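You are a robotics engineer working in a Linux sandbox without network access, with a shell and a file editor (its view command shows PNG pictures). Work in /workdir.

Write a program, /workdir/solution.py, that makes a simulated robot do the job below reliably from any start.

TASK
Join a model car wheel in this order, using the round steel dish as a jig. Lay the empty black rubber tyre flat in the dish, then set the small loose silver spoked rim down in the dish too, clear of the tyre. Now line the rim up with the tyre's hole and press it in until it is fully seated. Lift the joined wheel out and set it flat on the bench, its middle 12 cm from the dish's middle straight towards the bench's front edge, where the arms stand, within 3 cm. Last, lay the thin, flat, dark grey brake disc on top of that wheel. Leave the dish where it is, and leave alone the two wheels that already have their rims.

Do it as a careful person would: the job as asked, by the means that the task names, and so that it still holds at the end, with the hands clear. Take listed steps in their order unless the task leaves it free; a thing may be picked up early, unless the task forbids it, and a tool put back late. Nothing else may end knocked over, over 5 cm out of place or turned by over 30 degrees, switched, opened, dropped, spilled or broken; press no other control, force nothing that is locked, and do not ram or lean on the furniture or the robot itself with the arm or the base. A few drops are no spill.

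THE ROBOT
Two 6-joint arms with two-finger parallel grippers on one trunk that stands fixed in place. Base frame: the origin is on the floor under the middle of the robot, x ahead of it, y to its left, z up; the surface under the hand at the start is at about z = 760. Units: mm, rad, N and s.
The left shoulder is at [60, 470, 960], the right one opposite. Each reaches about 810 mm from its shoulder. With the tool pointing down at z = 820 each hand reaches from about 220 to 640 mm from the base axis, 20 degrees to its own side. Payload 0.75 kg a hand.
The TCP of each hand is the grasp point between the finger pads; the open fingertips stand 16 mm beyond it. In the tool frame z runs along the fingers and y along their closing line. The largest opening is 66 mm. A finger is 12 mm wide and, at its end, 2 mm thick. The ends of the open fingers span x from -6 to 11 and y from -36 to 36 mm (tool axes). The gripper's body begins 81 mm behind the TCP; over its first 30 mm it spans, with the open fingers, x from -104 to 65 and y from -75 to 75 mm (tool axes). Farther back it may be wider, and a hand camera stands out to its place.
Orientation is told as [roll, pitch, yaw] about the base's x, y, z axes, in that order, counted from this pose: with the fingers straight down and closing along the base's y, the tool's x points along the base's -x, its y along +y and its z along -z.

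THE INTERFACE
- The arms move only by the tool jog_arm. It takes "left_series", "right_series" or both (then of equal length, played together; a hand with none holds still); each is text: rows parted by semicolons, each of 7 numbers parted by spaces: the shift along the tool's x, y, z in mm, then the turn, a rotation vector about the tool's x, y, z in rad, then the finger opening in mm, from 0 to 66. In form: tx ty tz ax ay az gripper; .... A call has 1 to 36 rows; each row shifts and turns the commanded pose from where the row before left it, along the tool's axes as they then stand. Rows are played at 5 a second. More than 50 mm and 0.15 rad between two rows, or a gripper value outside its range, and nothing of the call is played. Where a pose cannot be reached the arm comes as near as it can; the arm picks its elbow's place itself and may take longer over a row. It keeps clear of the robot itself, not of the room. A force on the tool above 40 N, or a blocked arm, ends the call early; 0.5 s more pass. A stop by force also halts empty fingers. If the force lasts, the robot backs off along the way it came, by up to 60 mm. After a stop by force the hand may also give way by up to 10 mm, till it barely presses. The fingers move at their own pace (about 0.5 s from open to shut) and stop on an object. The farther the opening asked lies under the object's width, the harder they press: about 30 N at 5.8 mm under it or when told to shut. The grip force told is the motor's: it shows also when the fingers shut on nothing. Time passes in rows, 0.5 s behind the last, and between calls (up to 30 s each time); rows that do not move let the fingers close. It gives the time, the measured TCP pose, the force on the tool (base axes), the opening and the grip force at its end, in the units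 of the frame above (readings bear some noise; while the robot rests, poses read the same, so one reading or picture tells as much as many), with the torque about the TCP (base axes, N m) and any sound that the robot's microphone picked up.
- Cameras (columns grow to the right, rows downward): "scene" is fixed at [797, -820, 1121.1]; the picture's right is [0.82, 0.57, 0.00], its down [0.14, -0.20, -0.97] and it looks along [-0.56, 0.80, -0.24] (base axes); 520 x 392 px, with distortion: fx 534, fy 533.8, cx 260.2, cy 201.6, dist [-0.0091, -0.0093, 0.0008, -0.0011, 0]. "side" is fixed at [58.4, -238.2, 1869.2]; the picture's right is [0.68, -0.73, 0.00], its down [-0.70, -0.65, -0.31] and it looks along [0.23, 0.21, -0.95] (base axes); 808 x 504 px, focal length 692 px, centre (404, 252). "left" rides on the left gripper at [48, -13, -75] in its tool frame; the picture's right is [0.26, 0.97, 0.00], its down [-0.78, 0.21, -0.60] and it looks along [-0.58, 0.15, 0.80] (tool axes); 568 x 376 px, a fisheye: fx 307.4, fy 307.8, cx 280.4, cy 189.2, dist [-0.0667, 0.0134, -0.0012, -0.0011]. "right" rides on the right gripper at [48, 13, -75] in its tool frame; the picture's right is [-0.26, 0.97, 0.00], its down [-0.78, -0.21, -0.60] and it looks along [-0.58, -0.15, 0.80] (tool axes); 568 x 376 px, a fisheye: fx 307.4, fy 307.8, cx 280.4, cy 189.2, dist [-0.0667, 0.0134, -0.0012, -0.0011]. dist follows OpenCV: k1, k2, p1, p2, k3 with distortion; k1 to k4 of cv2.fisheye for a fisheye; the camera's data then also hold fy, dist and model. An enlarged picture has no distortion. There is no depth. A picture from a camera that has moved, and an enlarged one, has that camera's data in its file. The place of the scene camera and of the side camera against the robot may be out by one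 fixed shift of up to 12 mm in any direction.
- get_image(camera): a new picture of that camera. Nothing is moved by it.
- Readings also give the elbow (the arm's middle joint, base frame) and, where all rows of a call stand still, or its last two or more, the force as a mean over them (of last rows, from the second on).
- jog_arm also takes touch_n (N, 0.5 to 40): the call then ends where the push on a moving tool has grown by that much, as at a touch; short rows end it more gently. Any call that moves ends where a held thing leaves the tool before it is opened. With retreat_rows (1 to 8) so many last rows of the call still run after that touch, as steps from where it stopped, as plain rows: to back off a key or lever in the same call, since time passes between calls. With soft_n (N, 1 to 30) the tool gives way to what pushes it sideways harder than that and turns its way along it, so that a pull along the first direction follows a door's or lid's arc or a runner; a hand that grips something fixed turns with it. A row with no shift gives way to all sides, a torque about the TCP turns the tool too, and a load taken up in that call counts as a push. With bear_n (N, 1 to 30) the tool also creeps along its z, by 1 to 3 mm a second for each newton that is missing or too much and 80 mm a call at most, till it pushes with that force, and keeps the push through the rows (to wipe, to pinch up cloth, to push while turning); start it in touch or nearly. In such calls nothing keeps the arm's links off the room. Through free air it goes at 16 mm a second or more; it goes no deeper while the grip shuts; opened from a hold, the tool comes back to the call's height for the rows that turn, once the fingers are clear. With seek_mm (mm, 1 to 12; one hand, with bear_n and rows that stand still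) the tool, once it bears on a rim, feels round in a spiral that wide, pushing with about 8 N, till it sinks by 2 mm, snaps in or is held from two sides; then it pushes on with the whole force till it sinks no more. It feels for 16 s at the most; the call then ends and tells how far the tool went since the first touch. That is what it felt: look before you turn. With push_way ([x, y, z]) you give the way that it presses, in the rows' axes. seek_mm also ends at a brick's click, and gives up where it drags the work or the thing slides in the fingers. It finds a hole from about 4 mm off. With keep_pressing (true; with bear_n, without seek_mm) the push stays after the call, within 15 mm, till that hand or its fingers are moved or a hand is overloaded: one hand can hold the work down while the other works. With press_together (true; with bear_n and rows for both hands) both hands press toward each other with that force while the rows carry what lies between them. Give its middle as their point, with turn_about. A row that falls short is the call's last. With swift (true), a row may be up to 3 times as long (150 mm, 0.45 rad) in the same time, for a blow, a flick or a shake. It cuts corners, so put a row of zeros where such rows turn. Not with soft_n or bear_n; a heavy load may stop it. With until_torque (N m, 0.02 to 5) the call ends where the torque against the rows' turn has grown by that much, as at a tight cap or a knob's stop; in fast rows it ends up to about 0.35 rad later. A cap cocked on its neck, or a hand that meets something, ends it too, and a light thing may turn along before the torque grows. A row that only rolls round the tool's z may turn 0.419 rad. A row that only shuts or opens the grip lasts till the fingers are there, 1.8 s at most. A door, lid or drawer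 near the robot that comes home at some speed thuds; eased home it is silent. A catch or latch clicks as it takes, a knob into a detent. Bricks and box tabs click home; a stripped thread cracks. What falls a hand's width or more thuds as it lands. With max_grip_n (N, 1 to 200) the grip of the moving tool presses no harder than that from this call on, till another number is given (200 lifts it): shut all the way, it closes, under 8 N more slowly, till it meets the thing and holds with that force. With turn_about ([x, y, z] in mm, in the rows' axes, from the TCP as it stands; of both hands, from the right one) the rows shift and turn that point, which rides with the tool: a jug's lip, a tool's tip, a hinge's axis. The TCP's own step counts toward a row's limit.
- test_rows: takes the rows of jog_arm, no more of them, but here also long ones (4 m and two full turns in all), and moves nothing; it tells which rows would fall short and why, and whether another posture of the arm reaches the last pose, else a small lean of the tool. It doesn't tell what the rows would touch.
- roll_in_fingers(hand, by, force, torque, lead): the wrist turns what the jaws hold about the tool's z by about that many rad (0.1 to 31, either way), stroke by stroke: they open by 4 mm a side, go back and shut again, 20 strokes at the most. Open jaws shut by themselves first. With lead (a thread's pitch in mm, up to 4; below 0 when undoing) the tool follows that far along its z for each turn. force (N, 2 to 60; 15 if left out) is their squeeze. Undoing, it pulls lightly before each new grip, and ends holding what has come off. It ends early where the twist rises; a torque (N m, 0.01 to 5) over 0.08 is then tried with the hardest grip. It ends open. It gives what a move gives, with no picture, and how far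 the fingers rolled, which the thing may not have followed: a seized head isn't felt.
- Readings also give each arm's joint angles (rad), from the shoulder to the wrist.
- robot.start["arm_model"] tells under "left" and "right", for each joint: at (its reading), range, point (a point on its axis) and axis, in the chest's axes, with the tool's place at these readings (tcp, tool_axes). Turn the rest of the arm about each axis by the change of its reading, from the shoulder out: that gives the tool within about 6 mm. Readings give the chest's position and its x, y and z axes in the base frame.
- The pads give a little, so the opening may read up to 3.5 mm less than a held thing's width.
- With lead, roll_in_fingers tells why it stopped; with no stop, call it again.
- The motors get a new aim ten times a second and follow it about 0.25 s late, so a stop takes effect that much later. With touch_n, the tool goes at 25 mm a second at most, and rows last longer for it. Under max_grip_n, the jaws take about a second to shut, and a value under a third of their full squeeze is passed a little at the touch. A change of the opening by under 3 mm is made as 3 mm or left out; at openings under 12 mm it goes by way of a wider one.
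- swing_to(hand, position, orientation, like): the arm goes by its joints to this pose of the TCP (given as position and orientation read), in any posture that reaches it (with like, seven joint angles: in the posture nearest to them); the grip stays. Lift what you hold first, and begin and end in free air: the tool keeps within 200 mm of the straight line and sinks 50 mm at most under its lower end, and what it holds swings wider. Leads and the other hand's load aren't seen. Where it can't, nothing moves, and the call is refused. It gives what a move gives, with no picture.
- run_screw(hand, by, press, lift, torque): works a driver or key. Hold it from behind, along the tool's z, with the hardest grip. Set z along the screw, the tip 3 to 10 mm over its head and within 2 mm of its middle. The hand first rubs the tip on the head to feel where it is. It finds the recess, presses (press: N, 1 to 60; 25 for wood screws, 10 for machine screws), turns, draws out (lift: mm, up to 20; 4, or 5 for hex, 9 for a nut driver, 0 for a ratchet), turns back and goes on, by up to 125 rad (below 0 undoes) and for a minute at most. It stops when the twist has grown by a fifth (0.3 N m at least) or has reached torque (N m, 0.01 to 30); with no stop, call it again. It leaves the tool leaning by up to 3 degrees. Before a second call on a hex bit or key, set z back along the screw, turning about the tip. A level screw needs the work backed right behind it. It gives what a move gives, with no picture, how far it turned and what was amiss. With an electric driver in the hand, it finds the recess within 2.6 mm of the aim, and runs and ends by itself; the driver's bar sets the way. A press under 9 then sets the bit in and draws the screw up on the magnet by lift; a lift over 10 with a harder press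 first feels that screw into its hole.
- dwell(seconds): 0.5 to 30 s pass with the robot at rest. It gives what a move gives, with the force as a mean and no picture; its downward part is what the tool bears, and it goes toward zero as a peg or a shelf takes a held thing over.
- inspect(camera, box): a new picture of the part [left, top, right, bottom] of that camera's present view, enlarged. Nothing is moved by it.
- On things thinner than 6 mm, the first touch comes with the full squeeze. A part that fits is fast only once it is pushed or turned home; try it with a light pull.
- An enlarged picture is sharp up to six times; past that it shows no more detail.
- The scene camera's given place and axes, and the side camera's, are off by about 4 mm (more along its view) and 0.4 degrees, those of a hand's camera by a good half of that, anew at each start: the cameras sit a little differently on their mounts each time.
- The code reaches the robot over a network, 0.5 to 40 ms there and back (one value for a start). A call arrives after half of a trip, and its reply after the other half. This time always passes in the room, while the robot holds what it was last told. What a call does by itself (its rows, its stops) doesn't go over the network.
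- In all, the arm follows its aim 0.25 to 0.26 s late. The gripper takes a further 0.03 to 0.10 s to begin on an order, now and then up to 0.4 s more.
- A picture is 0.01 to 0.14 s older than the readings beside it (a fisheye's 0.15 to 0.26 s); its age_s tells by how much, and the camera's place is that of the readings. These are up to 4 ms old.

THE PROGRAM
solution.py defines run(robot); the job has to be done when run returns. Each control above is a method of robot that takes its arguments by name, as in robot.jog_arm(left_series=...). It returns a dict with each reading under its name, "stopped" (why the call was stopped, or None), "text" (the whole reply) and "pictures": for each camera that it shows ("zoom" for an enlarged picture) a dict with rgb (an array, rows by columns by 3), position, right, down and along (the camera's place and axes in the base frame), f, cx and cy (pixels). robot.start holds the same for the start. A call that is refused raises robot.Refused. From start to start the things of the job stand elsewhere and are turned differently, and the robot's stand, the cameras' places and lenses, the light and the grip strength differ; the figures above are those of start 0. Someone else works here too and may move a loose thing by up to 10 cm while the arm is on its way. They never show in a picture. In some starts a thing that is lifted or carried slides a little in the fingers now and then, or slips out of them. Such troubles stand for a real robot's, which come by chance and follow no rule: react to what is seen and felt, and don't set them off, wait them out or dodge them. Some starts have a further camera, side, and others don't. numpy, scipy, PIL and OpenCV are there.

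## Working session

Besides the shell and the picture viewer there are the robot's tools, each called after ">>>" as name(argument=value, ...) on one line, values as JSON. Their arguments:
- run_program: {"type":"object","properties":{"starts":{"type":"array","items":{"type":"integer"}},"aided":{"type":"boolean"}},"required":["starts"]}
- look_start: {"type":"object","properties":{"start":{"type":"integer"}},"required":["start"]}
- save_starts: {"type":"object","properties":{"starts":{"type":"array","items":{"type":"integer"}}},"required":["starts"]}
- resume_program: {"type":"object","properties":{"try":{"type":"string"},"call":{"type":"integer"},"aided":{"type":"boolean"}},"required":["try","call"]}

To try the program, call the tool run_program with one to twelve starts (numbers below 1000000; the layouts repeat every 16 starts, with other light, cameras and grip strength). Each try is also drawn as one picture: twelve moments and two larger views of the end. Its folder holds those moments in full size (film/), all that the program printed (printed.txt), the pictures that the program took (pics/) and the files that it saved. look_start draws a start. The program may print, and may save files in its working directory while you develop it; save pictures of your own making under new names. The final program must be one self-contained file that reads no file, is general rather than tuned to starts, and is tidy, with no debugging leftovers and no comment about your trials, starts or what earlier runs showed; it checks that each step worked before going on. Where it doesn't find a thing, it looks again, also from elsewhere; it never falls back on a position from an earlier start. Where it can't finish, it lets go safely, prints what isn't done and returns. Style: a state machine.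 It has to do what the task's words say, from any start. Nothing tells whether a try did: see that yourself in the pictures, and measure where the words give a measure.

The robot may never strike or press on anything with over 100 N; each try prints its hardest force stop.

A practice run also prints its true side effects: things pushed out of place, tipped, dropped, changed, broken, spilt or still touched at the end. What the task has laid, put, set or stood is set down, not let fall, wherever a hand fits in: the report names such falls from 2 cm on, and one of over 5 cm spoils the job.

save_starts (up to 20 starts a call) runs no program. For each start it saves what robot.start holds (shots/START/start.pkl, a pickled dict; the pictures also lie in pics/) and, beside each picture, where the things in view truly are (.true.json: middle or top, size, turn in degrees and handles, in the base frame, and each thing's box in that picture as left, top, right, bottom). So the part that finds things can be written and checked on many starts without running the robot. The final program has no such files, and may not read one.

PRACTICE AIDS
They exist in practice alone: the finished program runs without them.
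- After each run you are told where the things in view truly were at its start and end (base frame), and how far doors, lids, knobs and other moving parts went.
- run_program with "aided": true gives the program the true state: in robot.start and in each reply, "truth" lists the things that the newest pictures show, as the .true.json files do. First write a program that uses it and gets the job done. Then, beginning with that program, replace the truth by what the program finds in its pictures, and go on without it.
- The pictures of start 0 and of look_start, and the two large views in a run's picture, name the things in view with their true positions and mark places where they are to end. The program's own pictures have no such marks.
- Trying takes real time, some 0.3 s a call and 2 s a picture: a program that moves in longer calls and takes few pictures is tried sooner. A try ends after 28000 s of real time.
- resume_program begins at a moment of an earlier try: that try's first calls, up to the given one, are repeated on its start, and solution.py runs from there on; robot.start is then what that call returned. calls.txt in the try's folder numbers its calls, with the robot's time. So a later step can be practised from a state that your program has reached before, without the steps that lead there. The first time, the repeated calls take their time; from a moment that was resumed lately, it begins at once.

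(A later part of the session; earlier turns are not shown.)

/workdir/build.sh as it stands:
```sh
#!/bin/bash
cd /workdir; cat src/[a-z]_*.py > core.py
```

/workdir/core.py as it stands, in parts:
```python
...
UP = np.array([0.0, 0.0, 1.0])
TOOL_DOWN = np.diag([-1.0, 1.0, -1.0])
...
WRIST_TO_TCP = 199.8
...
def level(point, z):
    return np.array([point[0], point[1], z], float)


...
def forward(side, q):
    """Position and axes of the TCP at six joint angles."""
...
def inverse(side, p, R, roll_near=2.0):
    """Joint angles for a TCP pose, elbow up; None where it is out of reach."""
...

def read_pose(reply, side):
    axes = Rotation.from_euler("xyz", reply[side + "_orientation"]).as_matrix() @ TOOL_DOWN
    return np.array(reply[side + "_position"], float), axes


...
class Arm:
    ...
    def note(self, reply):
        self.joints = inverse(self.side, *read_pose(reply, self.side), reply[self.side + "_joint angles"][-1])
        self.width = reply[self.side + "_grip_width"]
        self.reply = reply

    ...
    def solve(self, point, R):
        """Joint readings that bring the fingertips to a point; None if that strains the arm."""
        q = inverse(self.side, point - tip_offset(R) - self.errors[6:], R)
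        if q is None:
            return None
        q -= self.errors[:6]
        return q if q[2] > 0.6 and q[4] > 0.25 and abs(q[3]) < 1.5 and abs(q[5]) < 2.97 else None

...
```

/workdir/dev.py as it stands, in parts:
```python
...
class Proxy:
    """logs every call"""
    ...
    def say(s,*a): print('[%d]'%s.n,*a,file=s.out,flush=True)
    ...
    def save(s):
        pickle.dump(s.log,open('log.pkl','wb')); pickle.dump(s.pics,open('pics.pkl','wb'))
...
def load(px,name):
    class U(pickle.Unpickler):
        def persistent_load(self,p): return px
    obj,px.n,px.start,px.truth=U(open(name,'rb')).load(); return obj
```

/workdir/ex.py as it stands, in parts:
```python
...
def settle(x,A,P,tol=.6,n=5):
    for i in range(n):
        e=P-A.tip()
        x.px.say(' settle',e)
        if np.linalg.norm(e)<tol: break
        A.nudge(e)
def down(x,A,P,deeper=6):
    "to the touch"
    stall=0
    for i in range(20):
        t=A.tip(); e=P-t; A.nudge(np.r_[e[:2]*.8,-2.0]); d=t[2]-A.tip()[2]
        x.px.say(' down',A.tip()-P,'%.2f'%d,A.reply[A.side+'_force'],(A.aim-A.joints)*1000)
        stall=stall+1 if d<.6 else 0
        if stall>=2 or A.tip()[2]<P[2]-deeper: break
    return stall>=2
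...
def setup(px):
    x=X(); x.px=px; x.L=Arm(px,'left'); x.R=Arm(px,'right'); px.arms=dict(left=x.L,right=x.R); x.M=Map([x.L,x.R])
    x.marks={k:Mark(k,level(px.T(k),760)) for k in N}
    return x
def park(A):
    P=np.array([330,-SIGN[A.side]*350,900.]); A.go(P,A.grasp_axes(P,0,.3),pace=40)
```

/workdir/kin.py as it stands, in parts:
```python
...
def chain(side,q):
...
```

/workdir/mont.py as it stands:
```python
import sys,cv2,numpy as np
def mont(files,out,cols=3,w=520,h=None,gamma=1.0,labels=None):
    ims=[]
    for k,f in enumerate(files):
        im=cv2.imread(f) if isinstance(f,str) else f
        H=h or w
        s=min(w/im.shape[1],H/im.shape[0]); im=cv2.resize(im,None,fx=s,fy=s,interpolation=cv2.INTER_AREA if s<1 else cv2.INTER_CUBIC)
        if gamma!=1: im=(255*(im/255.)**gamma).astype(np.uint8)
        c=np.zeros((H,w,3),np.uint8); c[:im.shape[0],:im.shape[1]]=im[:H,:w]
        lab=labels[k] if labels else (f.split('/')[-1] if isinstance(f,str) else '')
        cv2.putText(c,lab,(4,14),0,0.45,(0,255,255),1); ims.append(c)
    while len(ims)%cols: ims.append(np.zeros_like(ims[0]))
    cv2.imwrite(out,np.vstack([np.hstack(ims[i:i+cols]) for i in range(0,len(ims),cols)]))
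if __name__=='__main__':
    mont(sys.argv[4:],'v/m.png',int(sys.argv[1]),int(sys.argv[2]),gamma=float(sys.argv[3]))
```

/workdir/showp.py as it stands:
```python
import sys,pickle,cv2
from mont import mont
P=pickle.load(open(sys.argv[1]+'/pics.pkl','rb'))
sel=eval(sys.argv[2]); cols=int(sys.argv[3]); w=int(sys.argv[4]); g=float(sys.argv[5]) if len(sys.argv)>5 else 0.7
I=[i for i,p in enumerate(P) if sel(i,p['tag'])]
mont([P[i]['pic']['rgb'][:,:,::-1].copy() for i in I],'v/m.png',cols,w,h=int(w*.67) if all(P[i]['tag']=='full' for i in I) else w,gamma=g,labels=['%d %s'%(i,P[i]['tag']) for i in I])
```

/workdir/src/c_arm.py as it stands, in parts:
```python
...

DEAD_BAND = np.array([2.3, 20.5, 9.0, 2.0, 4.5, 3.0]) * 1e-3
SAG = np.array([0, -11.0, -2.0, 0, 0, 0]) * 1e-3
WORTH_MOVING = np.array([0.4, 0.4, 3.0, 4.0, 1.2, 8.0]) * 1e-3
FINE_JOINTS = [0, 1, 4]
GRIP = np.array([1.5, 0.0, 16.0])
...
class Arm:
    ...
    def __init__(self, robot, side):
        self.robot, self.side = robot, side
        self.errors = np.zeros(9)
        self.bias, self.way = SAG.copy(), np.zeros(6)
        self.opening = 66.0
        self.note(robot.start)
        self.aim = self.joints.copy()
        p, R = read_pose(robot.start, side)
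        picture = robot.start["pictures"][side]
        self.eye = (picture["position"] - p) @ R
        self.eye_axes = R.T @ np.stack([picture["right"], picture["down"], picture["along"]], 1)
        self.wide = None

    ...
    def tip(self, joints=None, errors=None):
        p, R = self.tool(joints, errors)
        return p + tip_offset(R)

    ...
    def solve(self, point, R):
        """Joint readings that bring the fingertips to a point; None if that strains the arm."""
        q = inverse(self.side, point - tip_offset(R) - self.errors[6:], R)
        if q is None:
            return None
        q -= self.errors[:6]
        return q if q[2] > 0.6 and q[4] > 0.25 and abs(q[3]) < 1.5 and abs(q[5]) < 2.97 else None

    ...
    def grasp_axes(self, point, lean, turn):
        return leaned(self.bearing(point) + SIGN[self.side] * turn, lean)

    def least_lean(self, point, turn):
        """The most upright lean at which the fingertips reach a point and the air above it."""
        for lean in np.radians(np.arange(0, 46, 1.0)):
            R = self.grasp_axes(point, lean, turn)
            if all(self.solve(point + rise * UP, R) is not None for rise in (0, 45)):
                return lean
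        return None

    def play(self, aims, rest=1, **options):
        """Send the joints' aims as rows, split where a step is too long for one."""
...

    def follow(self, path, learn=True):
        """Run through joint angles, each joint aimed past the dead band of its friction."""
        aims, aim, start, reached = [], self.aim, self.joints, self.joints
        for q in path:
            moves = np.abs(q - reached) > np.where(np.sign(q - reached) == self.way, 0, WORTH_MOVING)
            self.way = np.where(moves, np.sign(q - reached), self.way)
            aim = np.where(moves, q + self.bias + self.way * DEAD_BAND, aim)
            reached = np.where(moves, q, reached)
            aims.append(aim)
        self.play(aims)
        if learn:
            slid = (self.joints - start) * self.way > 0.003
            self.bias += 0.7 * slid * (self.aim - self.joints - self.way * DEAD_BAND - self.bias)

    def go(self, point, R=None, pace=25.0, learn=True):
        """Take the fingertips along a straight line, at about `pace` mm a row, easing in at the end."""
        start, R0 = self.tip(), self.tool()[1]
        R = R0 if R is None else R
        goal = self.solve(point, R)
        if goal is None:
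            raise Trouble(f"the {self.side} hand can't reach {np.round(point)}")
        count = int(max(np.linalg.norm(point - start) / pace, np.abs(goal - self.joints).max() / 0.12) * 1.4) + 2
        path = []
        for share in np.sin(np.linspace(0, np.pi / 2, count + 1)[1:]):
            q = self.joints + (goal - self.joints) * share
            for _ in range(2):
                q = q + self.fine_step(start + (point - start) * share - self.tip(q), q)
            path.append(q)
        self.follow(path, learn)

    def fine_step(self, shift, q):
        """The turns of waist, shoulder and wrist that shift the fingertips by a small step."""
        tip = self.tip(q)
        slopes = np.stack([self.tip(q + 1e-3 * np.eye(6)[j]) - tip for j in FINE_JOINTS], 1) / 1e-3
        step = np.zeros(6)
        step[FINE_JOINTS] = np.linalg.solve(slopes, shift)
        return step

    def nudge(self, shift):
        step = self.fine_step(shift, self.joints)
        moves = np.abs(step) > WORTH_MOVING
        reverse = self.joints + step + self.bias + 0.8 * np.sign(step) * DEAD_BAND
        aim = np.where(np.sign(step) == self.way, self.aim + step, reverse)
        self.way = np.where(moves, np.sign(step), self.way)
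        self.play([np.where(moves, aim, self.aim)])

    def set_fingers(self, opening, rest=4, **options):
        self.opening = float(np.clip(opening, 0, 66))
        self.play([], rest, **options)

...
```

>>> resume_program(try="008_start4", call=88, aided=true)

```text
start 4: the program ran to its end; ended at 120 s after 7 calls; force stops 0; side effects: tyre is still touched; tyre doesn't lie flat; tyre/cap doesn't lie flat; picture: runs/010_start4/film.png
truly, at the start (base frame, mm): front model tyre middle [352.0, 19.0, 765.0], turned -127.0 degrees; steel parts dish middle [473.0, -11.0, 768.0], turned -90.0 degrees; front silver model wheel middle [390.0, 100.0, 764.0], turned -90.0 degrees; bench front strip top [315.0, 50.0, 760.0], turned -90.0 degrees; grey brake disc middle [347.0, -200.0, 762.0], turned 117.0 degrees; steel tweezers middle [456.0, -250.0, 764.0], turned -90.0 degrees; tweezers leaf middle [452.0, -250.0, 763.0], turned to -0.0 degrees (shut 0.0, open 4.0); red cabin tub middle [506.0, 103.0, 771.0], turned -70.0 degrees; black chassis pan middle [667.0, -105.0, 770.0], turned -90.0 degrees; small clear bag middle [630.0, 38.0, 763.0]; red headlamp cover pair middle [658.0, 26.0, 761.0], turned -99.0 degrees; red car seat middle [625.0, 251.0, 771.0], turned -150.0 degrees; instruction sheet middle [704.0, -237.0, 760.0], its own corners [[576.0, -146.0, 760.0], [575.0, -328.0, 760.0], [832.0, -328.0, 760.0], [833.0, -147.0, 760.0]], 100% lying open; model engine middle [718.0, -107.0, 774.0], turned -90.0 degrees; kit box lid middle [595.0, -432.0, 780.0], turned 0.0 degrees; left-hand red intake duct middle [647.0, 215.0, 765.0], turned -52.0 degrees
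truly, at the end (base frame, mm): front model tyre middle [481.0, -32.0, 771.0], turned -120.0 degrees; steel parts dish middle [478.0, -20.0, 768.0], turned -91.0 degrees; front silver model wheel middle [481.0, -33.0, 772.0], turned -100.0 degrees; bench front strip top [315.0, 50.0, 760.0], turned -90.0 degrees; grey brake disc middle [347.0, -200.0, 762.0], turned 117.0 degrees; red cabin tub middle [506.0, 103.0, 771.0], turned -70.0 degrees; small clear bag middle [630.0, 38.0, 763.0]; red headlamp cover pair middle [658.0, 26.0, 761.0], turned -99.0 degrees; black chassis pan middle [667.0, -105.0, 770.0], turned -90.0 degrees; toothpick middle [687.0, 30.0, 766.0], turned -171.0 degrees; steel tweezers middle [456.0, -250.0, 764.0], turned -90.0 degrees; red dashboard middle [693.0, 16.0, 769.0], turned -169.0 degrees; tweezers leaf middle [452.0, -250.0, 763.0], turned to -0.0 degrees (shut 0.0, open 4.0); toothpick middle [698.0, 86.0, 761.0], turned -100.0 degrees; black rear subframe middle [727.0, 41.0, 762.0], turned -110.0 degrees; black exhaust manifold middle [724.0, 30.0, 761.0], turned -80.0 degrees
truly, parts that move: tweezers leaf turns from 0 (shut) to 4 (open) degrees: -0 at the start, -0 to -0 on the way, -0 at the end
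```

```bash
cd /workdir && cat runs/010_start4/log.txt; python3 showp.py runs/010_start4 "lambda i,t:True" 4 450 0.6
```

```text
[89] start [-2.  0.  8.] 1 [476. -24. 769.] [472. -14. 768.] [478.22 -13.7  777.72] 13.9 [7.3, -6.0, 6.1]
[90] time: 115.6
left_position: [473.1, -21.4, 795.4]
left_orientation: [0.049, 0.304, 2.018]
left_force: [-13.8, 14.4, 7.6]
left_mean force: [0.3, -0.23, 9.86]
left_ft_torque: [-0.37, -0.23, 0.05]
left_grip_width: 13.9
left_finger_force: 32.9
left_joint angles: [0.831, 1.087, 0.0, 0.689, 0.152, 1.091, 2.789]
left_elbow: [258.0, 253.9, 1046.9]
 0.0, 1.0]] None
[91] seek [0. 1. 6.] 7 [477. -27. 769.] [474. -15. 768.] [480.23 -15.55 772.91] 13.9 [-13.8, 14.4, 7.6]
[92] time: 118.2
left_position: [477.2, -25.8, 794.8]
left_orientation: [0.038, 0.331, 1.996]
left_force: [-12.6, 12.8, 21.2]
left_mean force: [-12.34, 12.32, 19.19]
left_ft_torque: [0.53, 0.23, -0.16]
left_grip_width: 13.9
left_finger_force: 33.3
left_joint angles: [0.829, 1.098, 0.0, 0.675, 0.157, 1.068, 2.765]
left_elbow: [258.9, 253.0, 1044.2]
 04, 0.0001, 1.0]] None
[93] bear [0. 0. 5.] 8 [481. -31. 769.] [477. -19. 768.] [484.4  -20.42 772.21] 13.9 [-12.6, 12.8, 21.2]
[95] open [ 0. -1.  1.] 14 [481. -32. 771.] [478. -20. 768.] [485.79 -21.77 772.15] 22.3 [-3.1, 2.2, 23.5]
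```

View /workdir/v/m.png

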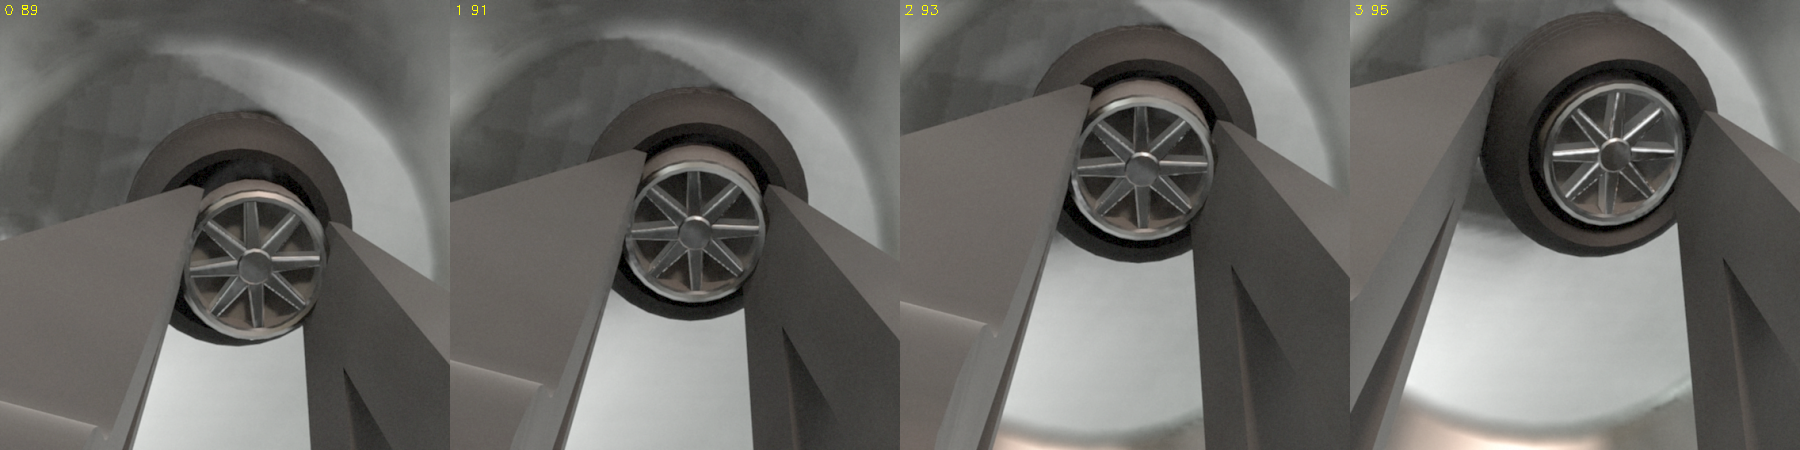

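```bash
cd /workdir && python3 - <<'E'
import re
s=open('src/a_kin.py').read()
s=s[:s.index('def read_pose')]+'''def jacobian(side, q):
    """How the TCP shifts (mm) and turns (rad) for a turn of each joint."""
    p, R = forward(side, q)
    moved = [forward(side, q + 1e-4 * step) for step in np.eye(6)]
    return np.array([np.r_[p1 - p, turn_between(R, R1)] for p1, R1 in moved]).T / 1e-4


def turn_between(R0, R1):
    return Rotation.from_matrix(R1 @ R0.T).as_rotvec()


def read_pose(reply, side):
    axes = Rotation.from_euler("xyz", reply[side + "_orientation"]).as_matrix() @ TOOL_DOWN
    return np.array(reply[side + "_position"], float), axes


def read_joints(reply, side):
    """The coarse joint readings, refined by the finer reading of the pose."""
    q = np.array(reply[side + "_joint angles"], float)[[0, 1, 3, 4, 5, 6]]
    (p, R), (p_read, R_read) = forward(side, q), read_pose(reply, side)
    weights = np.array([0.006] * 3 + [1.5] * 3)
    J = weights[:, None] * jacobian(side, q)
    return q + np.linalg.solve(J.T @ J + np.eye(6), J.T @ (weights * np.r_[p_read - p, turn_between(R, R_read)]))
'''
open('src/a_kin.py','w').write(s)
s=open('src/c_arm.py').read()
s=s.replace('''inverse(self.side, *read_pose(reply, self.side), reply[self.side + "_joint angles"][-1])''','read_joints(reply, self.side)')
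open('src/c_arm.py','w').write(s)
E
./build.sh; cat > t_tau.py <<'E'
import pickle,sys
from core import *
np.set_printoptions(linewidth=220,suppress=True,precision=2)
L=sum([pickle.load(open(f'runs/{d}_start4/log.pkl','rb')) for d in ('007','008','009')],[])
st=pickle.load(open('shots/4/start.pkl','rb')); side='left'
p,R=read_pose(st,side); rows=[]; E=[]
for e in L:
    if e['name']!='jog_arm' or side+'_series' not in e['kw']: continue
    for r in e['kw'][side+'_series'].split(';'):
        r=np.array(r.split(),float); p=p+R@r[:3]; R=R@Rotation.from_rotvec(r[3:6]).as_matrix()
    aim=inverse(side,p,R); r=e['r']; q=read_joints(r,side); E.append(np.r_[forward(side,q)[0]-r[side+'_position'],(q-np.array(r[side+'_joint angles'])[[0,1,3,4,5,6]])*1000])
    J=jacobian(side,q); J[:3]/=1000; F=np.array(r[side+'_force']); T=np.array(r[side+'_ft_torque'])
    rows.append((e['n'],aim,q,J.T@np.r_[F,0,0,0],J.T@np.r_[0,0,0,T]))
print(np.mean(E,0),np.std(E,0))
for (n,aim,q,tf,tt),(n0,aim0,q0,_,_) in zip(rows[1:],rows):
    if n<24 or 92<n<135 or 146<n<157: print(n,'dq',((q-q0)*1000).round().astype(int),'aim-q',((aim-q)*1000).round().astype(int),'tf',tf[:3],'tt',tt[3:],'q3 %.2f'%q[2])
E
python3 t_tau.py
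```

```text
[ 0.11 -0.09 -0.09 -0.05 -0.92  0.63  0.02  0.89  0.6 ] [0.06 0.07 0.04 0.51 0.49 0.47 0.57 0.46 0.55]
3 dq [0 0 0 0 0 0] aim-q [-2 11  5  0 -1  0] tf [ 0.31 -2.59 -1.78] tt [0.09 0.4  0.02] q3 1.45
7 dq [ -75  303 -473    5  175   -1] aim-q [-2 11 -7 -5  0  4] tf [0.47 2.57 6.35] tt [-0.06 -0.12  0.  ] q3 0.98
10 dq [  84  -73  -25  104 -187  -74] aim-q [  1 -26  -9   4  -1  -3] tf [-0.44  1.45 -2.06] tt [-0.1   0.46  0.01] q3 0.95
13 dq [149  75 -21 -32 119  40] aim-q [ 3 14 -7  2  3  1] tf [-0.22  0.52  2.57] tt [ 0.1  -0.16 -0.01] q3 0.93
16 dq [-89 -37 179 -10 -51  12] aim-q [ -3 -31   9   0  -3  -2] tf [-0.29 -0.75 -6.02] tt [-0.02  0.39  0.01] q3 1.11
19 dq [   1 -126  384   89 -416  -90] aim-q [  3 -26   7   3  -7  -4] tf [-0.72 -0.06 -5.06] tt [-0.09  0.44 -0.07] q3 1.49
21 dq [  7  49  17 -12 -68  11] aim-q [ 4 11 10  0 -9  1] tf [-0.45 -3.48 -3.15] tt [0.06 0.44 0.03] q3 1.51
23 dq [  2  17   1   0 -16   6] aim-q [  2  11   9  10 -12  -5] tf [-0.35 -2.81 -1.39] tt [-0.14  0.44 -0.12] q3 1.51
93 dq [0 0 0 1 0 0] aim-q [ -3 -44  43   4 -25  -8] tf [0.66 4.22 3.71] tt [-0.08 -0.39  0.03] q3 0.59
94 dq [ 0  0 -1  0  0  0] aim-q [ -3 -44  44   5 -25  -8] tf [0.61 4.05 3.49] tt [-0.07 -0.35 -0.03] q3 0.59
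95 dq [ 0  0 -2  0  2 -1] aim-q [ -3 -45  46   4 -27  -8] tf [-0.32 -0.09 -2.  ] tt [-0.11 -0.03 -0.03] q3 0.59
96 dq [ 0 -1  1  0  0  0] aim-q [ -3 -44  45   4 -26  -8] tf [ 0.67 -0.56 -2.3 ] tt [-0.08 -0.02  0.  ] q3 0.59
97 dq [0 0 0 0 0 0] aim-q [ -2 -44  45   4 -26  -7] tf [-0.24 -0.09 -1.93] tt [-0.12 -0.   -0.02] q3 0.59
98 dq [ 0 -1  1  0  0  0] aim-q [ -2 -43  45   4 -26  -7] tf [-0.06 -0.22 -2.01] tt [-0.06 -0.01 -0.02] q3 0.59
99 dq [0 0 0 0 0 0] aim-q [ -2 -43  45   4 -26  -7] tf [ 0.38 -0.12 -1.74] tt [-0.04 -0.02  0.01] q3 0.59
100 dq [ 0  0  0  0 -1  0] aim-q [ -2 -43  45   4 -26  -7] tf [ 0.03  0.18 -1.53] tt [-0.07 -0.    0.03] q3 0.59
101 dq [ 0 -1  0  0  0  0] aim-q [ -2 -42  45   4 -26  -7] tf [ 0.29 -0.3  -1.85] tt [-0.1  -0.04 -0.01] q3 0.59
102 dq [0 0 0 0 0 0] aim-q [ -2 -42  45   4 -26  -7] tf [-0.53  0.38 -1.35] tt [-0.08 -0.    0.01] q3 0.59
103 dq [0 0 0 1 0 0] aim-q [ -1 -41  44   3 -27  -7] tf [ 0.04 -0.31 -1.78] tt [-0.12 -0.04  0.01] q3 0.59
104 dq [0 0 0 0 0 0] aim-q [ -2 -41  45   3 -27  -8] tf [ 0.49 -0.17 -1.62] tt [-0.08 -0.04  0.02] q3 0.59
105 dq [0 0 0 0 0 0] aim-q [ -1 -40  44   3 -27  -7] tf [-0.1   0.29 -1.35] tt [-0.1  -0.06  0.02] q3 0.59
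106 dq [0 0 0 0 0 0] aim-q [ -1 -41  45   3 -27  -8] tf [-0.52  0.12 -1.33] tt [-0.09  0.04  0.01] q3 0.59
107 dq [ 0  0  9  0 -4 -2] aim-q [ -2 -40  35   4 -23  -6] tf [-0.11 -0.39 -2.87] tt [-0.09  0.28  0.01] q3 0.60
108 dq [-1 -1  0  0  0  0] aim-q [ -1 -40  36   4 -23  -6] tf [0.48 5.27 4.47] tt [-0.08 -0.42 -0.02] q3 0.60
109 dq [ 0  2  6  0 -3  0] aim-q [ -1 -41  29   4 -20  -6] tf [-0.83 -2.69 -6.28] tt [-0.08  0.4   0.02] q3 0.60
110 dq [ 0 -1  2  0 -1  0] aim-q [ -1 -41  29   4 -20  -6] tf [-0.98 -2.96 -6.37] tt [-0.05  0.4  -0.03] q3 0.60
111 dq [ 0  0  0  0 -1  0] aim-q [ -1 -37  25   4 -19  -6] tf [-0.33 -1.24 -4.11] tt [-0.1   0.44 -0.  ] q3 0.60
112 dq [0 0 0 0 1 0] aim-q [ -1 -41  29   4 -20  -6] tf [-0.92 -3.29 -6.89] tt [-0.07  0.49 -0.02] q3 0.60
113 dq [ 0 -1  2  0 -2  0] aim-q [ -1 -35  23   4 -18  -5] tf [-0.07 -1.26 -3.92] tt [-0.09  0.41 -0.03] q3 0.61
114 dq [0 0 0 0 0 0] aim-q [ -1 -40  27   4 -18  -6] tf [-0.07  1.73 -0.5 ] tt [-0.05 -0.    0.01] q3 0.61
115 dq [ 0 -2 -4  1 -1 -1] aim-q [ -1 -33  27   3 -18  -5] tf [1.18 4.31 4.37] tt [-0.04 -0.26 -0.02] q3 0.60
116 dq [ 0  1 -3  0  1  0] aim-q [ -1 -39  34   3 -18  -5] tf [-0.57 -1.48 -3.9 ] tt [-0.11  0.02 -0.03] q3 0.60
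117 dq [ 0 -1  1  0  0  0] aim-q [ -1 -33  29   3 -19  -5] tf [ 0.03 -1.69 -3.87] tt [-0.04  0.23  0.02] q3 0.60
118 dq [ 0 -1  1  0  0  0] aim-q [ -1 -37  32   3 -19  -5] tf [-0.11  2.54  1.1 ] tt [-0.06 -0.38 -0.  ] q3 0.60
119 dq [ 0 -1 -1 -1  1  0] aim-q [  0 -33  31   4 -19  -5] tf [0.57 4.74 4.7 ] tt [-0.05 -0.42 -0.  ] q3 0.60
120 dq [ 0  1 11  1 -4 -1] aim-q [  0 -37  23   3 -15  -5] tf [-0.29  1.32 -0.6 ] tt [-0.07 -0.16 -0.04] q3 0.61
121 dq [  0  -1 -11   0   5   0] aim-q [  0 -32  31   2 -21  -5] tf [-1.16 -3.03 -5.38] tt [-0.03  0.37  0.01] q3 0.60
122 dq [ 0  0  8  0 -2 -1] aim-q [  0 -35  27   3 -18  -4] tf [-0.11 -1.77 -4.6 ] tt [-0.07  0.19  0.05] q3 0.61
123 dq [ 0 -1  0  1 -1 -1] aim-q [  0 -31  23   2 -18  -3] tf [ 0.15  0.39 -0.52] tt [-0.04  0.23 -0.03] q3 0.61
124 dq [ 0 -1 -1  1 -1  0] aim-q [  0 -33  27   2 -17  -3] tf [0.6  3.93 3.72] tt [-0.04 -0.34 -0.03] q3 0.61
125 dq [ 0  0 -6 -1  3  1] aim-q [  0 -33  33   3 -19  -4] tf [-0.84 -2.74 -4.96] tt [-0.02  0.26  0.03] q3 0.60
126 dq [ 0 -1  2  0 -2  0] aim-q [  0 -32  31   2 -17  -4] tf [-0.12  2.48  1.66] tt [-0.04 -0.34 -0.  ] q3 0.60
127 dq [ 0 -1 -2  0  2  0] aim-q [  0 -31  32   2 -20  -4] tf [0.68 4.9  5.23] tt [-0.01 -0.4  -0.01] q3 0.60
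128 dq [ 0  0 -1  0  1  0] aim-q [  0 -31  34   2 -21  -4] tf [0.14 3.46 3.05] tt [ 0.01 -0.37  0.05] q3 0.60
129 dq [0 0 0 0 0 0] aim-q [  0 -31  34   2 -21  -4] tf [-0.06  0.49  0.24] tt [-0.04 -0.11 -0.02] q3 0.60
130 dq [ 0  1  3  1  0 -1] aim-q [  0 -32  31   2 -21  -3] tf [-0.46 -3.58 -6.02] tt [-0.02  0.45 -0.  ] q3 0.60
131 dq [ -27 -192  501  142 -466 -135] aim-q [ -2 -39  22   6 -20  -7] tf [-1.25 -0.1  -5.4 ] tt [-0.12  0.43 -0.08] q3 1.10
132 dq [ 0  0  0  1 -1  1] aim-q [ -1 -39  22   6 -19  -8] tf [-1.06 -0.06 -5.12] tt [-0.1   0.41 -0.07] q3 1.10
133 dq [ 0 -1  2  1 -1 -1] aim-q [ -1 -38  19   5 -19  -7] tf [-0.54 -0.06 -5.42] tt [-0.14  0.43 -0.11] q3 1.11
134 dq [ 0 -1  1  0  0  0] aim-q [ -1 -37  18   5 -18  -7] tf [-1.01  0.51 -4.6 ] tt [-0.08  0.41 -0.05] q3 1.11
147 dq [ 0  0  0  1 -2  0] aim-q [ -1 -30  14   4 -15  -7] tf [0.21 3.63 2.45] tt [-0.04 -0.29 -0.04] q3 1.11
148 dq [ 0  0 -1 -1  1  1] aim-q [  0 -29  14   5 -16  -8] tf [0.05 3.17 1.85] tt [-0.01 -0.26 -0.  ] q3 1.11
149 dq [ 0  0 -1  0  1  0] aim-q [ -1 -30  16   5 -17  -8] tf [-0.55  0.7  -3.05] tt [-0.07  0.13 -0.05] q3 1.11
150 dq [ 0 -1  0  0 -1  0] aim-q [  0 -25  11   5 -16  -7] tf [-0.35  1.47 -0.11] tt [-0.02  0.23 -0.02] q3 1.11
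151 dq [0 0 0 0 0 0] aim-q [ -1 -29  16   5 -16  -8] tf [-0.1   0.45 -2.81] tt [-0.09  0.18 -0.06] q3 1.11
152 dq [ 0  0  0  0 -1  0] aim-q [  0 -24  11   5 -16  -7] tf [0.01 1.78 0.46] tt [-0.09  0.27 -0.07] q3 1.11
153 dq [ 0  0  0  0 -1  0] aim-q [  0 -29  16   4 -15  -8] tf [-0.28  0.58 -2.35] tt [-0.09  0.24 -0.08] q3 1.11
154 dq [0 0 0 0 0 0] aim-q [  0 -24  12   4 -15  -7] tf [-0.21  2.13  1.51] tt [-0.04  0.07 -0.03] q3 1.11
155 dq [ 0 -1  0  0  0  0] aim-q [ -1 -28  16   4 -15  -8] tf [-0.61  0.93 -1.38] tt [-0.04  0.02 -0.04] q3 1.11
156 dq [0 0 0 0 0 0] aim-q [  0 -23  11   4 -16  -7] tf [-0.59 -0.72 -3.66] tt [-0.06  0.37 -0.04] q3 1.11
```

```bash
cd /workdir && cat > t_tau2.py <<'E'
import pickle,sys
from core import *
from kin import chain
np.set_printoptions(linewidth=220,suppress=True,precision=2)
D=[]
for s in (3,4,6,13):
    L=pickle.load(open(f'runs/006_start{s}/log.pkl','rb')); prev={}
    for e in L:
        sd=e['side']; r=e['r']; q=read_joints(r,sd); 
        if sd in prev and e['hold']==1:
            p,R,P,A=chain(sd,q); F=np.array(r[sd+'_force']); T=np.array(r[sd+'_ft_torque'])
            D.append((q-prev[sd],e['qc']-q,np.cross(A,p-P)@F/1000,np.cross(A,P[4]-P)@F/1000,A@T,q))
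        prev[sd]=q
dq,aq,tp,tw,tt,Q=map(np.array,zip(*D))
for j in range(6):
    for sg in (1,-1):
        m=dq[:,j]*sg>.03
        print(j+1,sg,m.sum(),'aim-q %.1f±%.1f'%(aq[m,j].mean()*1000,aq[m,j].std()*1000),' '.join('%s %.2f±%.2f'%(n,np.median(v[m,j]),v[m,j].std()) for n,v in (('tcp',tp),('tcp+T',tp+tt),('wr',tw),('wr+T',tw+tt),('T',tt))))
E
python3 t_tau2.py
```

```text
1 1 50 aim-q 2.3±2.1 tcp -0.32±0.97 tcp+T -0.30±0.97 wr -0.29±0.25 wr+T -0.27±0.27 T 0.02±0.08
1 -1 44 aim-q -1.6±2.2 tcp 0.18±0.86 tcp+T 0.19±0.87 wr 0.34±0.27 wr+T 0.32±0.28 T 0.02±0.09
2 1 56 aim-q 7.3±6.1 tcp 1.96±2.51 tcp+T 2.06±2.27 wr -2.15±0.58 wr+T -2.24±0.42 T 0.23±0.37
2 -1 47 aim-q -29.0±8.4 tcp -0.47±1.31 tcp+T -0.32±1.16 wr 3.74±0.79 wr+T 3.90±0.60 T 0.31±0.37
3 1 58 aim-q 8.7±6.7 tcp -5.30±1.28 tcp+T -5.35±1.32 wr -1.53±0.57 wr+T -1.36±0.36 T 0.33±0.36
3 -1 54 aim-q -5.1±10.3 tcp 6.14±2.30 tcp+T 6.19±2.13 wr 1.80±0.84 wr+T 1.57±0.63 T -0.33±0.36
4 1 50 aim-q 6.1±5.5 tcp -0.02±0.22 tcp+T -0.10±0.22 wr 0.00±0.00 wr+T -0.09±0.05 T -0.09±0.05
4 -1 38 aim-q -1.1±5.0 tcp 0.05±0.19 tcp+T 0.14±0.19 wr 0.00±0.00 wr+T 0.09±0.02 T 0.09±0.02
5 1 54 aim-q 2.0±5.7 tcp 3.57±4.53 tcp+T 3.22±4.53 wr 0.00±0.00 wr+T -0.39±0.13 T -0.39±0.13
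5 -1 57 aim-q -6.6±6.4 tcp -1.74±3.67 tcp+T -1.29±3.67 wr 0.00±0.00 wr+T 0.41±0.16 T 0.41±0.16
6 1 57 aim-q 4.1±4.4 tcp -0.00±0.00 tcp+T -0.01±0.05 wr 0.00±0.00 wr+T -0.01±0.05 T -0.01±0.05
6 -1 53 aim-q -4.2±5.2 tcp 0.00±0.00 tcp+T -0.02±0.04 wr 0.00±0.00 wr+T -0.02±0.04 T -0.02±0.04
```

```bash
cd /workdir && python3 - <<'E'
s=open('src/c_arm.py').read()
s=s.replace('''DEAD_BAND = np.array([2.3, 20.5, 9.0, 2.0, 4.5, 3.0]) * 1e-3
SAG = np.array([0, -11.0, -2.0, 0, 0, 0]) * 1e-3
WORTH_MOVING = np.array([0.4, 0.4, 3.0, 4.0, 1.2, 8.0]) * 1e-3
''','''# A joint slides only once its aim lies farther from it than its dead band, counted from its sag.
DEAD_BAND = np.array([2.1, 19.0, 8.0, 3.5, 4.5, 4.0]) * 1e-3
SAG = np.array([0, -11.0, 0, 0, 0, 0]) * 1e-3
STIFFNESS = np.array([150.0, 165.0, 190.0, 25.0, 95.0, 10.0])
IDLE_TORQUE = np.array([0, 0.8, 0.1, 0, 0, 0])
TORQUE_TRUST = np.array([0.15, 0.7, 0.7, 0.5, 0.7, 0.0])
WORTH_MOVING = np.array([0.4, 0.6, 3.0, 4.0, 1.2, 8.0]) * 1e-3
''')
s=s.replace('''        self.bias, self.way = SAG.copy(), np.zeros(6)
''','')
a=s.index('    def follow('); b=s.index('    def go(')
s=s[:a]+'''    def resync(self, trust=TORQUE_TRUST):
        """In free air the friction in the force reading tells where the joints' aims lie."""
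        J = jacobian(self.side, self.joints)
        at_wrist = J[:3].T - np.cross(J[3:].T, forward(self.side, self.joints)[1][:, 2] * WRIST_TO_TCP)
        torque = at_wrist @ self.reply[self.side + "_force"] / 1000 + J[3:].T @ self.reply[self.side + "_ft_torque"]
        slack = np.clip(self.aim - self.joints - SAG, -1.3 * DEAD_BAND, 1.3 * DEAD_BAND)
        self.aim = self.joints + SAG + slack + trust * ((IDLE_TORQUE - torque) / STIFFNESS - slack)

    def follow(self, path):
        """Run through joint angles, each joint aimed past its dead band."""
        aims, reached, way = [], self.joints, np.zeros(6)
        for q in path:
            moves = np.abs(q - reached) > np.where(np.sign(q - reached) == way, 0, WORTH_MOVING)
            way = np.where(moves, np.sign(q - reached), way)
            reached = np.where(moves, q, reached)
            aims.append(reached + SAG + way * DEAD_BAND)
        self.play(aims)
        self.resync()

'''+s[b:]
s=s.replace('pace=25.0, learn=True','pace=25.0').replace('self.follow(path, learn)','self.follow(path)')
a=s.index('    def nudge('); b=s.index('    def set_fingers(')
s=s[:a]+'''    def nudge(self, shift, free=True):
        """A small step; the joints that have no part in it are aimed at the middle of their dead band."""
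        step = self.fine_step(shift, self.joints)
        way = np.sign(step) * (np.abs(step) > WORTH_MOVING)
        slack = way * np.maximum(way * (self.aim - self.joints - SAG), 0.85 * DEAD_BAND)
        self.play([self.joints + SAG + slack + np.abs(way) * step])
        if free:
            self.resync()

'''+s[b:]
s=s.replace("q[2] > 0.6 and","q[2] > 0.6 and")
s=s.replace('''            if all(self.solve(point + rise * UP, R) is not None for rise in (0, 45)):
                return lean''','''            low, high = self.solve(point, R), self.solve(point + 45 * UP, R)
            if low is not None and high is not None and low[2] > elbow:
                return lean''').replace("def least_lean(self, point, turn):","def least_lean(self, point, turn, elbow=0.95):")
open('src/c_arm.py','w').write(s)
s=open('ex.py').read()
s=s.replace("x.px.say(' settle',e)","x.px.say(' settle',e,((A.aim-A.joints-SAG)/DEAD_BAND).round(1))")
s=s.replace("A.nudge(np.r_[e[:2]*.8,-2.0])","A.nudge(np.r_[e[:2]*.8,-2.0],free=False)").replace("(A.aim-A.joints)*1000)","((A.aim-A.joints-SAG)/DEAD_BAND).round(1))")
open('ex.py','w').write(s)
E
./build.sh; cat > solution.py <<'E'
import sys; sys.path.insert(0,'/workdir')
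from ex import *
def run(robot):
    px=Proxy(robot); rng=np.random.default_rng(0)
    try:
        x=setup(px); A=x.L; park(x.R); A.set_fingers(30)
        for P0 in ([470,-10,830.],[380,60,820.]):
          P0=np.array(P0)
          for elbow in (.95,1.15):
            R=A.grasp_axes(P0,A.least_lean(P0,.3,elbow),.3); px.say('== lean',A.least_lean(P0,.3,elbow)*57.3)
            for k in range(3):
                P=P0+rng.uniform(-15,15,3)*[1,1,0]
                A.go(P+25*UP,R); px.say('go',A.tip()-P-25*UP); A.go(P+2*UP,R,pace=10)
                settle(x,A,P,tol=.5,n=5)
                for i in range(3):
                    t=A.tip(); A.nudge(np.r_[(P-t)[:2],-2]); px.say('  drop',A.tip()-level(P,t[2]))
    finally: px.save()
E
```

```text
(no output)
```

>>> run_program(starts=[4], aided=true)

```text
start 4: the program ran to its end; ended at 124 s after 102 calls; force stops 0; side effects: none; picture: runs/011_start4/film.png
truly, at the start (base frame, mm): front model tyre middle [352.0, 19.0, 765.0], turned -127.0 degrees; steel parts dish middle [473.0, -11.0, 768.0], turned -90.0 degrees; front silver model wheel middle [390.0, 100.0, 764.0], turned -90.0 degrees; bench front strip top [315.0, 50.0, 760.0], turned -90.0 degrees; grey brake disc middle [347.0, -200.0, 762.0], turned 117.0 degrees; steel tweezers middle [456.0, -250.0, 764.0], turned -90.0 degrees; tweezers leaf middle [452.0, -250.0, 763.0], turned to -0.0 degrees (shut 0.0, open 4.0); red cabin tub middle [506.0, 103.0, 771.0], turned -70.0 degrees; black chassis pan middle [667.0, -105.0, 770.0], turned -90.0 degrees; small clear bag middle [630.0, 38.0, 763.0]; red headlamp cover pair middle [658.0, 26.0, 761.0], turned -99.0 degrees; red car seat middle [625.0, 251.0, 771.0],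 turned -150.0 degrees; instruction sheet middle [704.0, -237.0, 760.0], its own corners [[576.0, -146.0, 760.0], [575.0, -328.0, 760.0], [832.0, -328.0, 760.0], [833.0, -147.0, 760.0]], 100% lying open; model engine middle [718.0, -107.0, 774.0], turned -90.0 degrees; kit box lid middle [595.0, -432.0, 780.0], turned 0.0 degrees; left-hand red intake duct middle [647.0, 215.0, 765.0], turned -52.0 degrees
truly, at the end (base frame, mm): front model tyre middle [352.0, 19.0, 765.0], turned -127.0 degrees; steel parts dish middle [473.0, -11.0, 768.0], turned -90.0 degrees; front silver model wheel middle [390.0, 100.0, 764.0], turned -90.0 degrees; bench front strip top [315.0, 50.0, 760.0], turned -90.0 degrees; grey brake disc middle [347.0, -200.0, 762.0], turned 117.0 degrees; red cabin tub middle [506.0, 103.0, 771.0], turned -70.0 degrees; tweezers leaf middle [452.0, -250.0, 763.0], turned to -0.0 degrees (shut 0.0, open 4.0); steel tweezers middle [456.0, -250.0, 764.0], turned -90.0 degrees; small clear bag middle [630.0, 38.0, 763.0]; red headlamp cover pair middle [658.0, 26.0, 761.0], turned -99.0 degrees; red car seat middle [625.0, 251.0, 771.0], turned -150.0 degrees; left-hand red intake duct middle [647.0, 215.0, 765.0], turned -52.0 degrees; toothpick middle [687.0, 30.0, 766.0], turned -171.0 degrees; kit box lid middle [595.0, -432.0, 780.0], turned 0.0 degrees; toothpick middle [698.0, 86.0, 761.0], turned -100.0 degrees; red dashboard middle [693.0, 16.0, 769.0], turned -169.0 degrees
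truly, parts that move: tweezers leaf turns from 0 (shut) to 4 (open) degrees: -0 at the start, -0 to -0 on the way, -0 at the end
```

```bash
cd /workdir && cat runs/011_start4/log.txt
```

```text
[2] == lean 21.001546889247766
[3] go [ 0.41 -1.14  2.41]
[4]  settle [-0.07  0.1  -0.95] [-0.4  0.9  0.7  0.2 -0.9  0.3]
[5]  settle [-0.02  0.06 -0.53] [-0.   1.   0.7  0.2 -0.6  0. ]
[6]  settle [-0.16 -0.08  0.39] [ 0.4  1.  -0.4  0.   0.4  0. ]
[7]   drop [ 0.34 -0.19 -0.42]
[8]   drop [ 0.17  0.59 -2.95]
[9]   drop [-0.04  0.41 -3.12]
[10] go [ 0.05  0.89 -0.52]
[11]  settle [-0.05  1.05 -3.4 ] [ 0.7  0.9  1.1 -0.3 -1.1  0.3]
[12]  settle [ 0.07  0.49 -0.87] [-1.2  0.9 -0.1  0.1 -0.2  0.8]
[13]  settle [0.27 0.29 0.08] [-1.4  0.8  0.1  0.1 -0.7  0.2]
[14]   drop [ 0.41 -0.9  -0.78]
[15]   drop [-0.2   1.57 -4.49]
[16]   drop [-0.25  1.22 -3.51]
[17] go [ 0.05 -0.53 -0.32]
[18]  settle [ 0.83 -1.11  2.65] [-0.3  0.7  0.2  0.  -0.3  0.9]
[19]  settle [-0.43  0.02  2.05] [ 0.8 -1.   0.5 -0.1 -0.6 -0. ]
[20]  settle [ 1.17 -0.7   1.47] [ 0.1 -1.1 -0.7  0.   0.3  0. ]
[21]  settle [-0.11  0.18  0.4 ] [-0.9 -1.   0.5 -0.6 -0.8  0.2]
[22]   drop [-0.    0.01 -0.54]
[23]   drop [ 0.18  0.09 -1.41]
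[24]   drop [ 0.47 -0.24 -1.43]
[24] == lean 28.002062518997022
[25] go [-0.16  1.29 -2.85]
[26]  settle [-0.42 -0.87 -1.33] [ 1.   1.   0.9  1.1 -1.1 -1.3]
[27]  settle [ 0.15 -0.95  0.9 ] [ 1.2  0.9 -0.7  0.2 -0.5  0.1]
[28]  settle [-0.36  0.59  0.12] [ 1.3 -0.9  0.3  0.  -0.3 -0. ]
[29]  settle [-0.04  0.67 -0.  ] [-0.9 -0.9  0.2  0.2  0.6  1.2]
[30]  settle [0.15 0.26 0.58] [-1.2 -0.2  0.1  0.1  0.8 -0.1]
[32]   drop [ 0.61 -0.28  0.46]
[33]   drop [-0.67  0.31 -3.33]
[34]   drop [ 1.2  -0.37 -0.22]
[35] go [ 0.31  0.27 -1.18]
[36]  settle [ 1.94 -0.07  2.06] [-0.3  0.8  0.5 -0.  -0.7  1.2]
[37]  settle [ 0.02 -0.28  0.92] [ 0.2 -0.7 -0.4 -0.1 -0.7  1.3]
[38]  settle [-0.89 -0.84  0.57] [-0.1 -0.8  0.2  1.2  0.3 -0.1]
[39]  settle [-1.17 -1.68  0.73] [ 1.2 -0.9 -0.2  0.5 -0.7 -1. ]
[40]  settle [0.47 0.41 0.28] [ 1.1 -0.9  0.2 -0.5 -0.8 -0.4]
[42]   drop [ 0.86 -0.18  0.52]
[43]   drop [-0.14  0.51 -2.61]
[44]   drop [ 0.49 -0.05 -3.41]
[45] go [-0.23  0.68 -1.35]
[46]  settle [ 0.29  0.24 -2.28] [ 0.1  1.1  1.   1.2 -1.  -1.3]
[47]  settle [ 0.89 -0.31  1.44] [-0.7  1.1 -0.6  0.4 -1.   0.8]
[48]  settle [-0.88  0.21  0.53] [-0.5 -0.9  0.2 -0.3 -0.5 -0.1]
[49]  settle [-0.19 -0.12 -0.46] [ 1.1 -0.9  0.5  0.3  0.4  1.3]
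[50]  settle [ 1.19 -0.19 -0.2 ] [-0.5  0.9 -0.8 -0.   0.2  1.3]
[52]   drop [ 1.15 -0.25 -0.41]
[53]   drop [ 0.17  0.86 -3.06]
[54]   drop [-1.12  0.64 -2.67]
[54] == lean 0.0
[55] go [ 1.52  0.1  -0.28]
[56]  settle [ 2.82 -1.44 -0.7 ] [ 0.4  0.9  0.2 -0.2 -1.1 -0.2]
[57]  settle [ 1.77 -0.35  0.7 ] [-1.4  1.  -0.4  0.4 -1.   0.5]
[58]  settle [-0.81  0.91  1.53] [-1.1 -0.8  0.2 -0.5  0.3  0.1]
[59]  settle [-0.89  0.77 -0.82] [ 0.1 -0.9  0.4 -0.4  0.3 -0. ]
[60]  settle [ 0.18  0.74 -0.48] [0.8 0.6 0.5 0.5 0.8 0.1]
[62]   drop [-0.53  0.69 -3.2 ]
[63]   drop [ 0.43 -0.48 -2.61]
[64]   drop [-0.23 -0.58 -2.24]
[65] go [ 0.04  0.24 -2.54]
[66]  settle [1.16 0.04 0.88] [-0.3  0.7  0.9  0.  -0.7 -0.4]
[67]  settle [-0.66  1.51  0.11] [-1.2 -0.9  0.7 -0.7 -0.6  0. ]
[68]  settle [ 1.01 -0.56  0.04] [-1.2  0.  -0.3 -0.1  0.4  0. ]
[69]  settle [ 0.98 -0.55 -0.22] [-1.  -0.1 -0.3 -0.4 -1.1  0. ]
[70]  settle [ 0.42  0.14 -0.21] [-0.6  0.1 -0.1 -0.3 -1.1  0. ]
[71]   drop [ 0.36 -1.11 -2.2 ]
[72]   drop [-0.85  1.05 -1.93]
[73]   drop [-0.26  0.21 -1.46]
[74] go [-0.05  1.52 -0.68]
[75]  settle [ 0.72 -0.2  -0.3 ] [-1.   1.   0.6  0.7 -0.3  1. ]
[76]  settle [-0.23  0.7  -0.16] [-1.2  0.2 -0.2 -0.4 -0.3  0. ]
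[77]  settle [-0.24  0.43 -0.29] [-1.1 -0.   0.2  0.2  0.9  0.4]
[78]  settle [ 0.1  -0.   -0.34] [-0.1 -0.1 -0.3  0.6  1.   0. ]
[79]   drop [-0.38  0.44 -3.47]
[80]   drop [-0.11  0.34 -1.63]
[81]   drop [ 0.44 -0.41 -1.18]
[81] == lean 0.0
[82] go [-2.34  0.44 -0.62]
[83]  settle [ 0.48 -0.09 -0.07] [ 0.5  0.8  0.5 -1.3 -0.9  1.3]
[84]   drop [ 0.49  0.32 -2.49]
[85]   drop [ 1.17  0.17 -2.02]
[86]   drop [ 0.61  0.07 -1.13]
[87] go [-1.57 -0.66 -3.61]
[88]  settle [-0.26  0.97 -1.31] [-0.3  0.7  1.1 -0.8 -1.1  0. ]
[89]  settle [-0.56  0.35 -0.42] [-0.8  1.1  0.3  0.7  0.9  0.4]
[90]  settle [ 1.16 -1.79  1.32] [ 1.   0.9 -0.6  0.2  0.4 -0.1]
[91]  settle [-0.05 -0.9   1.16] [-0.1 -0.9 -0.3  0.5 -0.8 -0.1]
[92]  settle [-0.47 -0.32  0.83] [ 1.2 -0.9  0.3 -0.3 -0.3  0.9]
[94]   drop [-0.35  0.22 -0.2 ]
[95]   drop [-0.18  0.06 -1.48]
[96]   drop [ 0.12 -0.63 -1.9 ]
[97] go [-0.12 -1.03  0.13]
[98]  settle [-0.04 -0.55 -2.18] [-0.7  1.   1.1  0.  -1.1  1.2]
[99]  settle [-0.23  0.08 -0.1 ] [ 1.   0.9 -0.1  0.3 -0.4  0.8]
[100]   drop [ 0.7  -0.69 -0.68]
[101]   drop [-0.63  1.01 -3.92]
[102]   drop [-0.22  0.87 -1.88]
```

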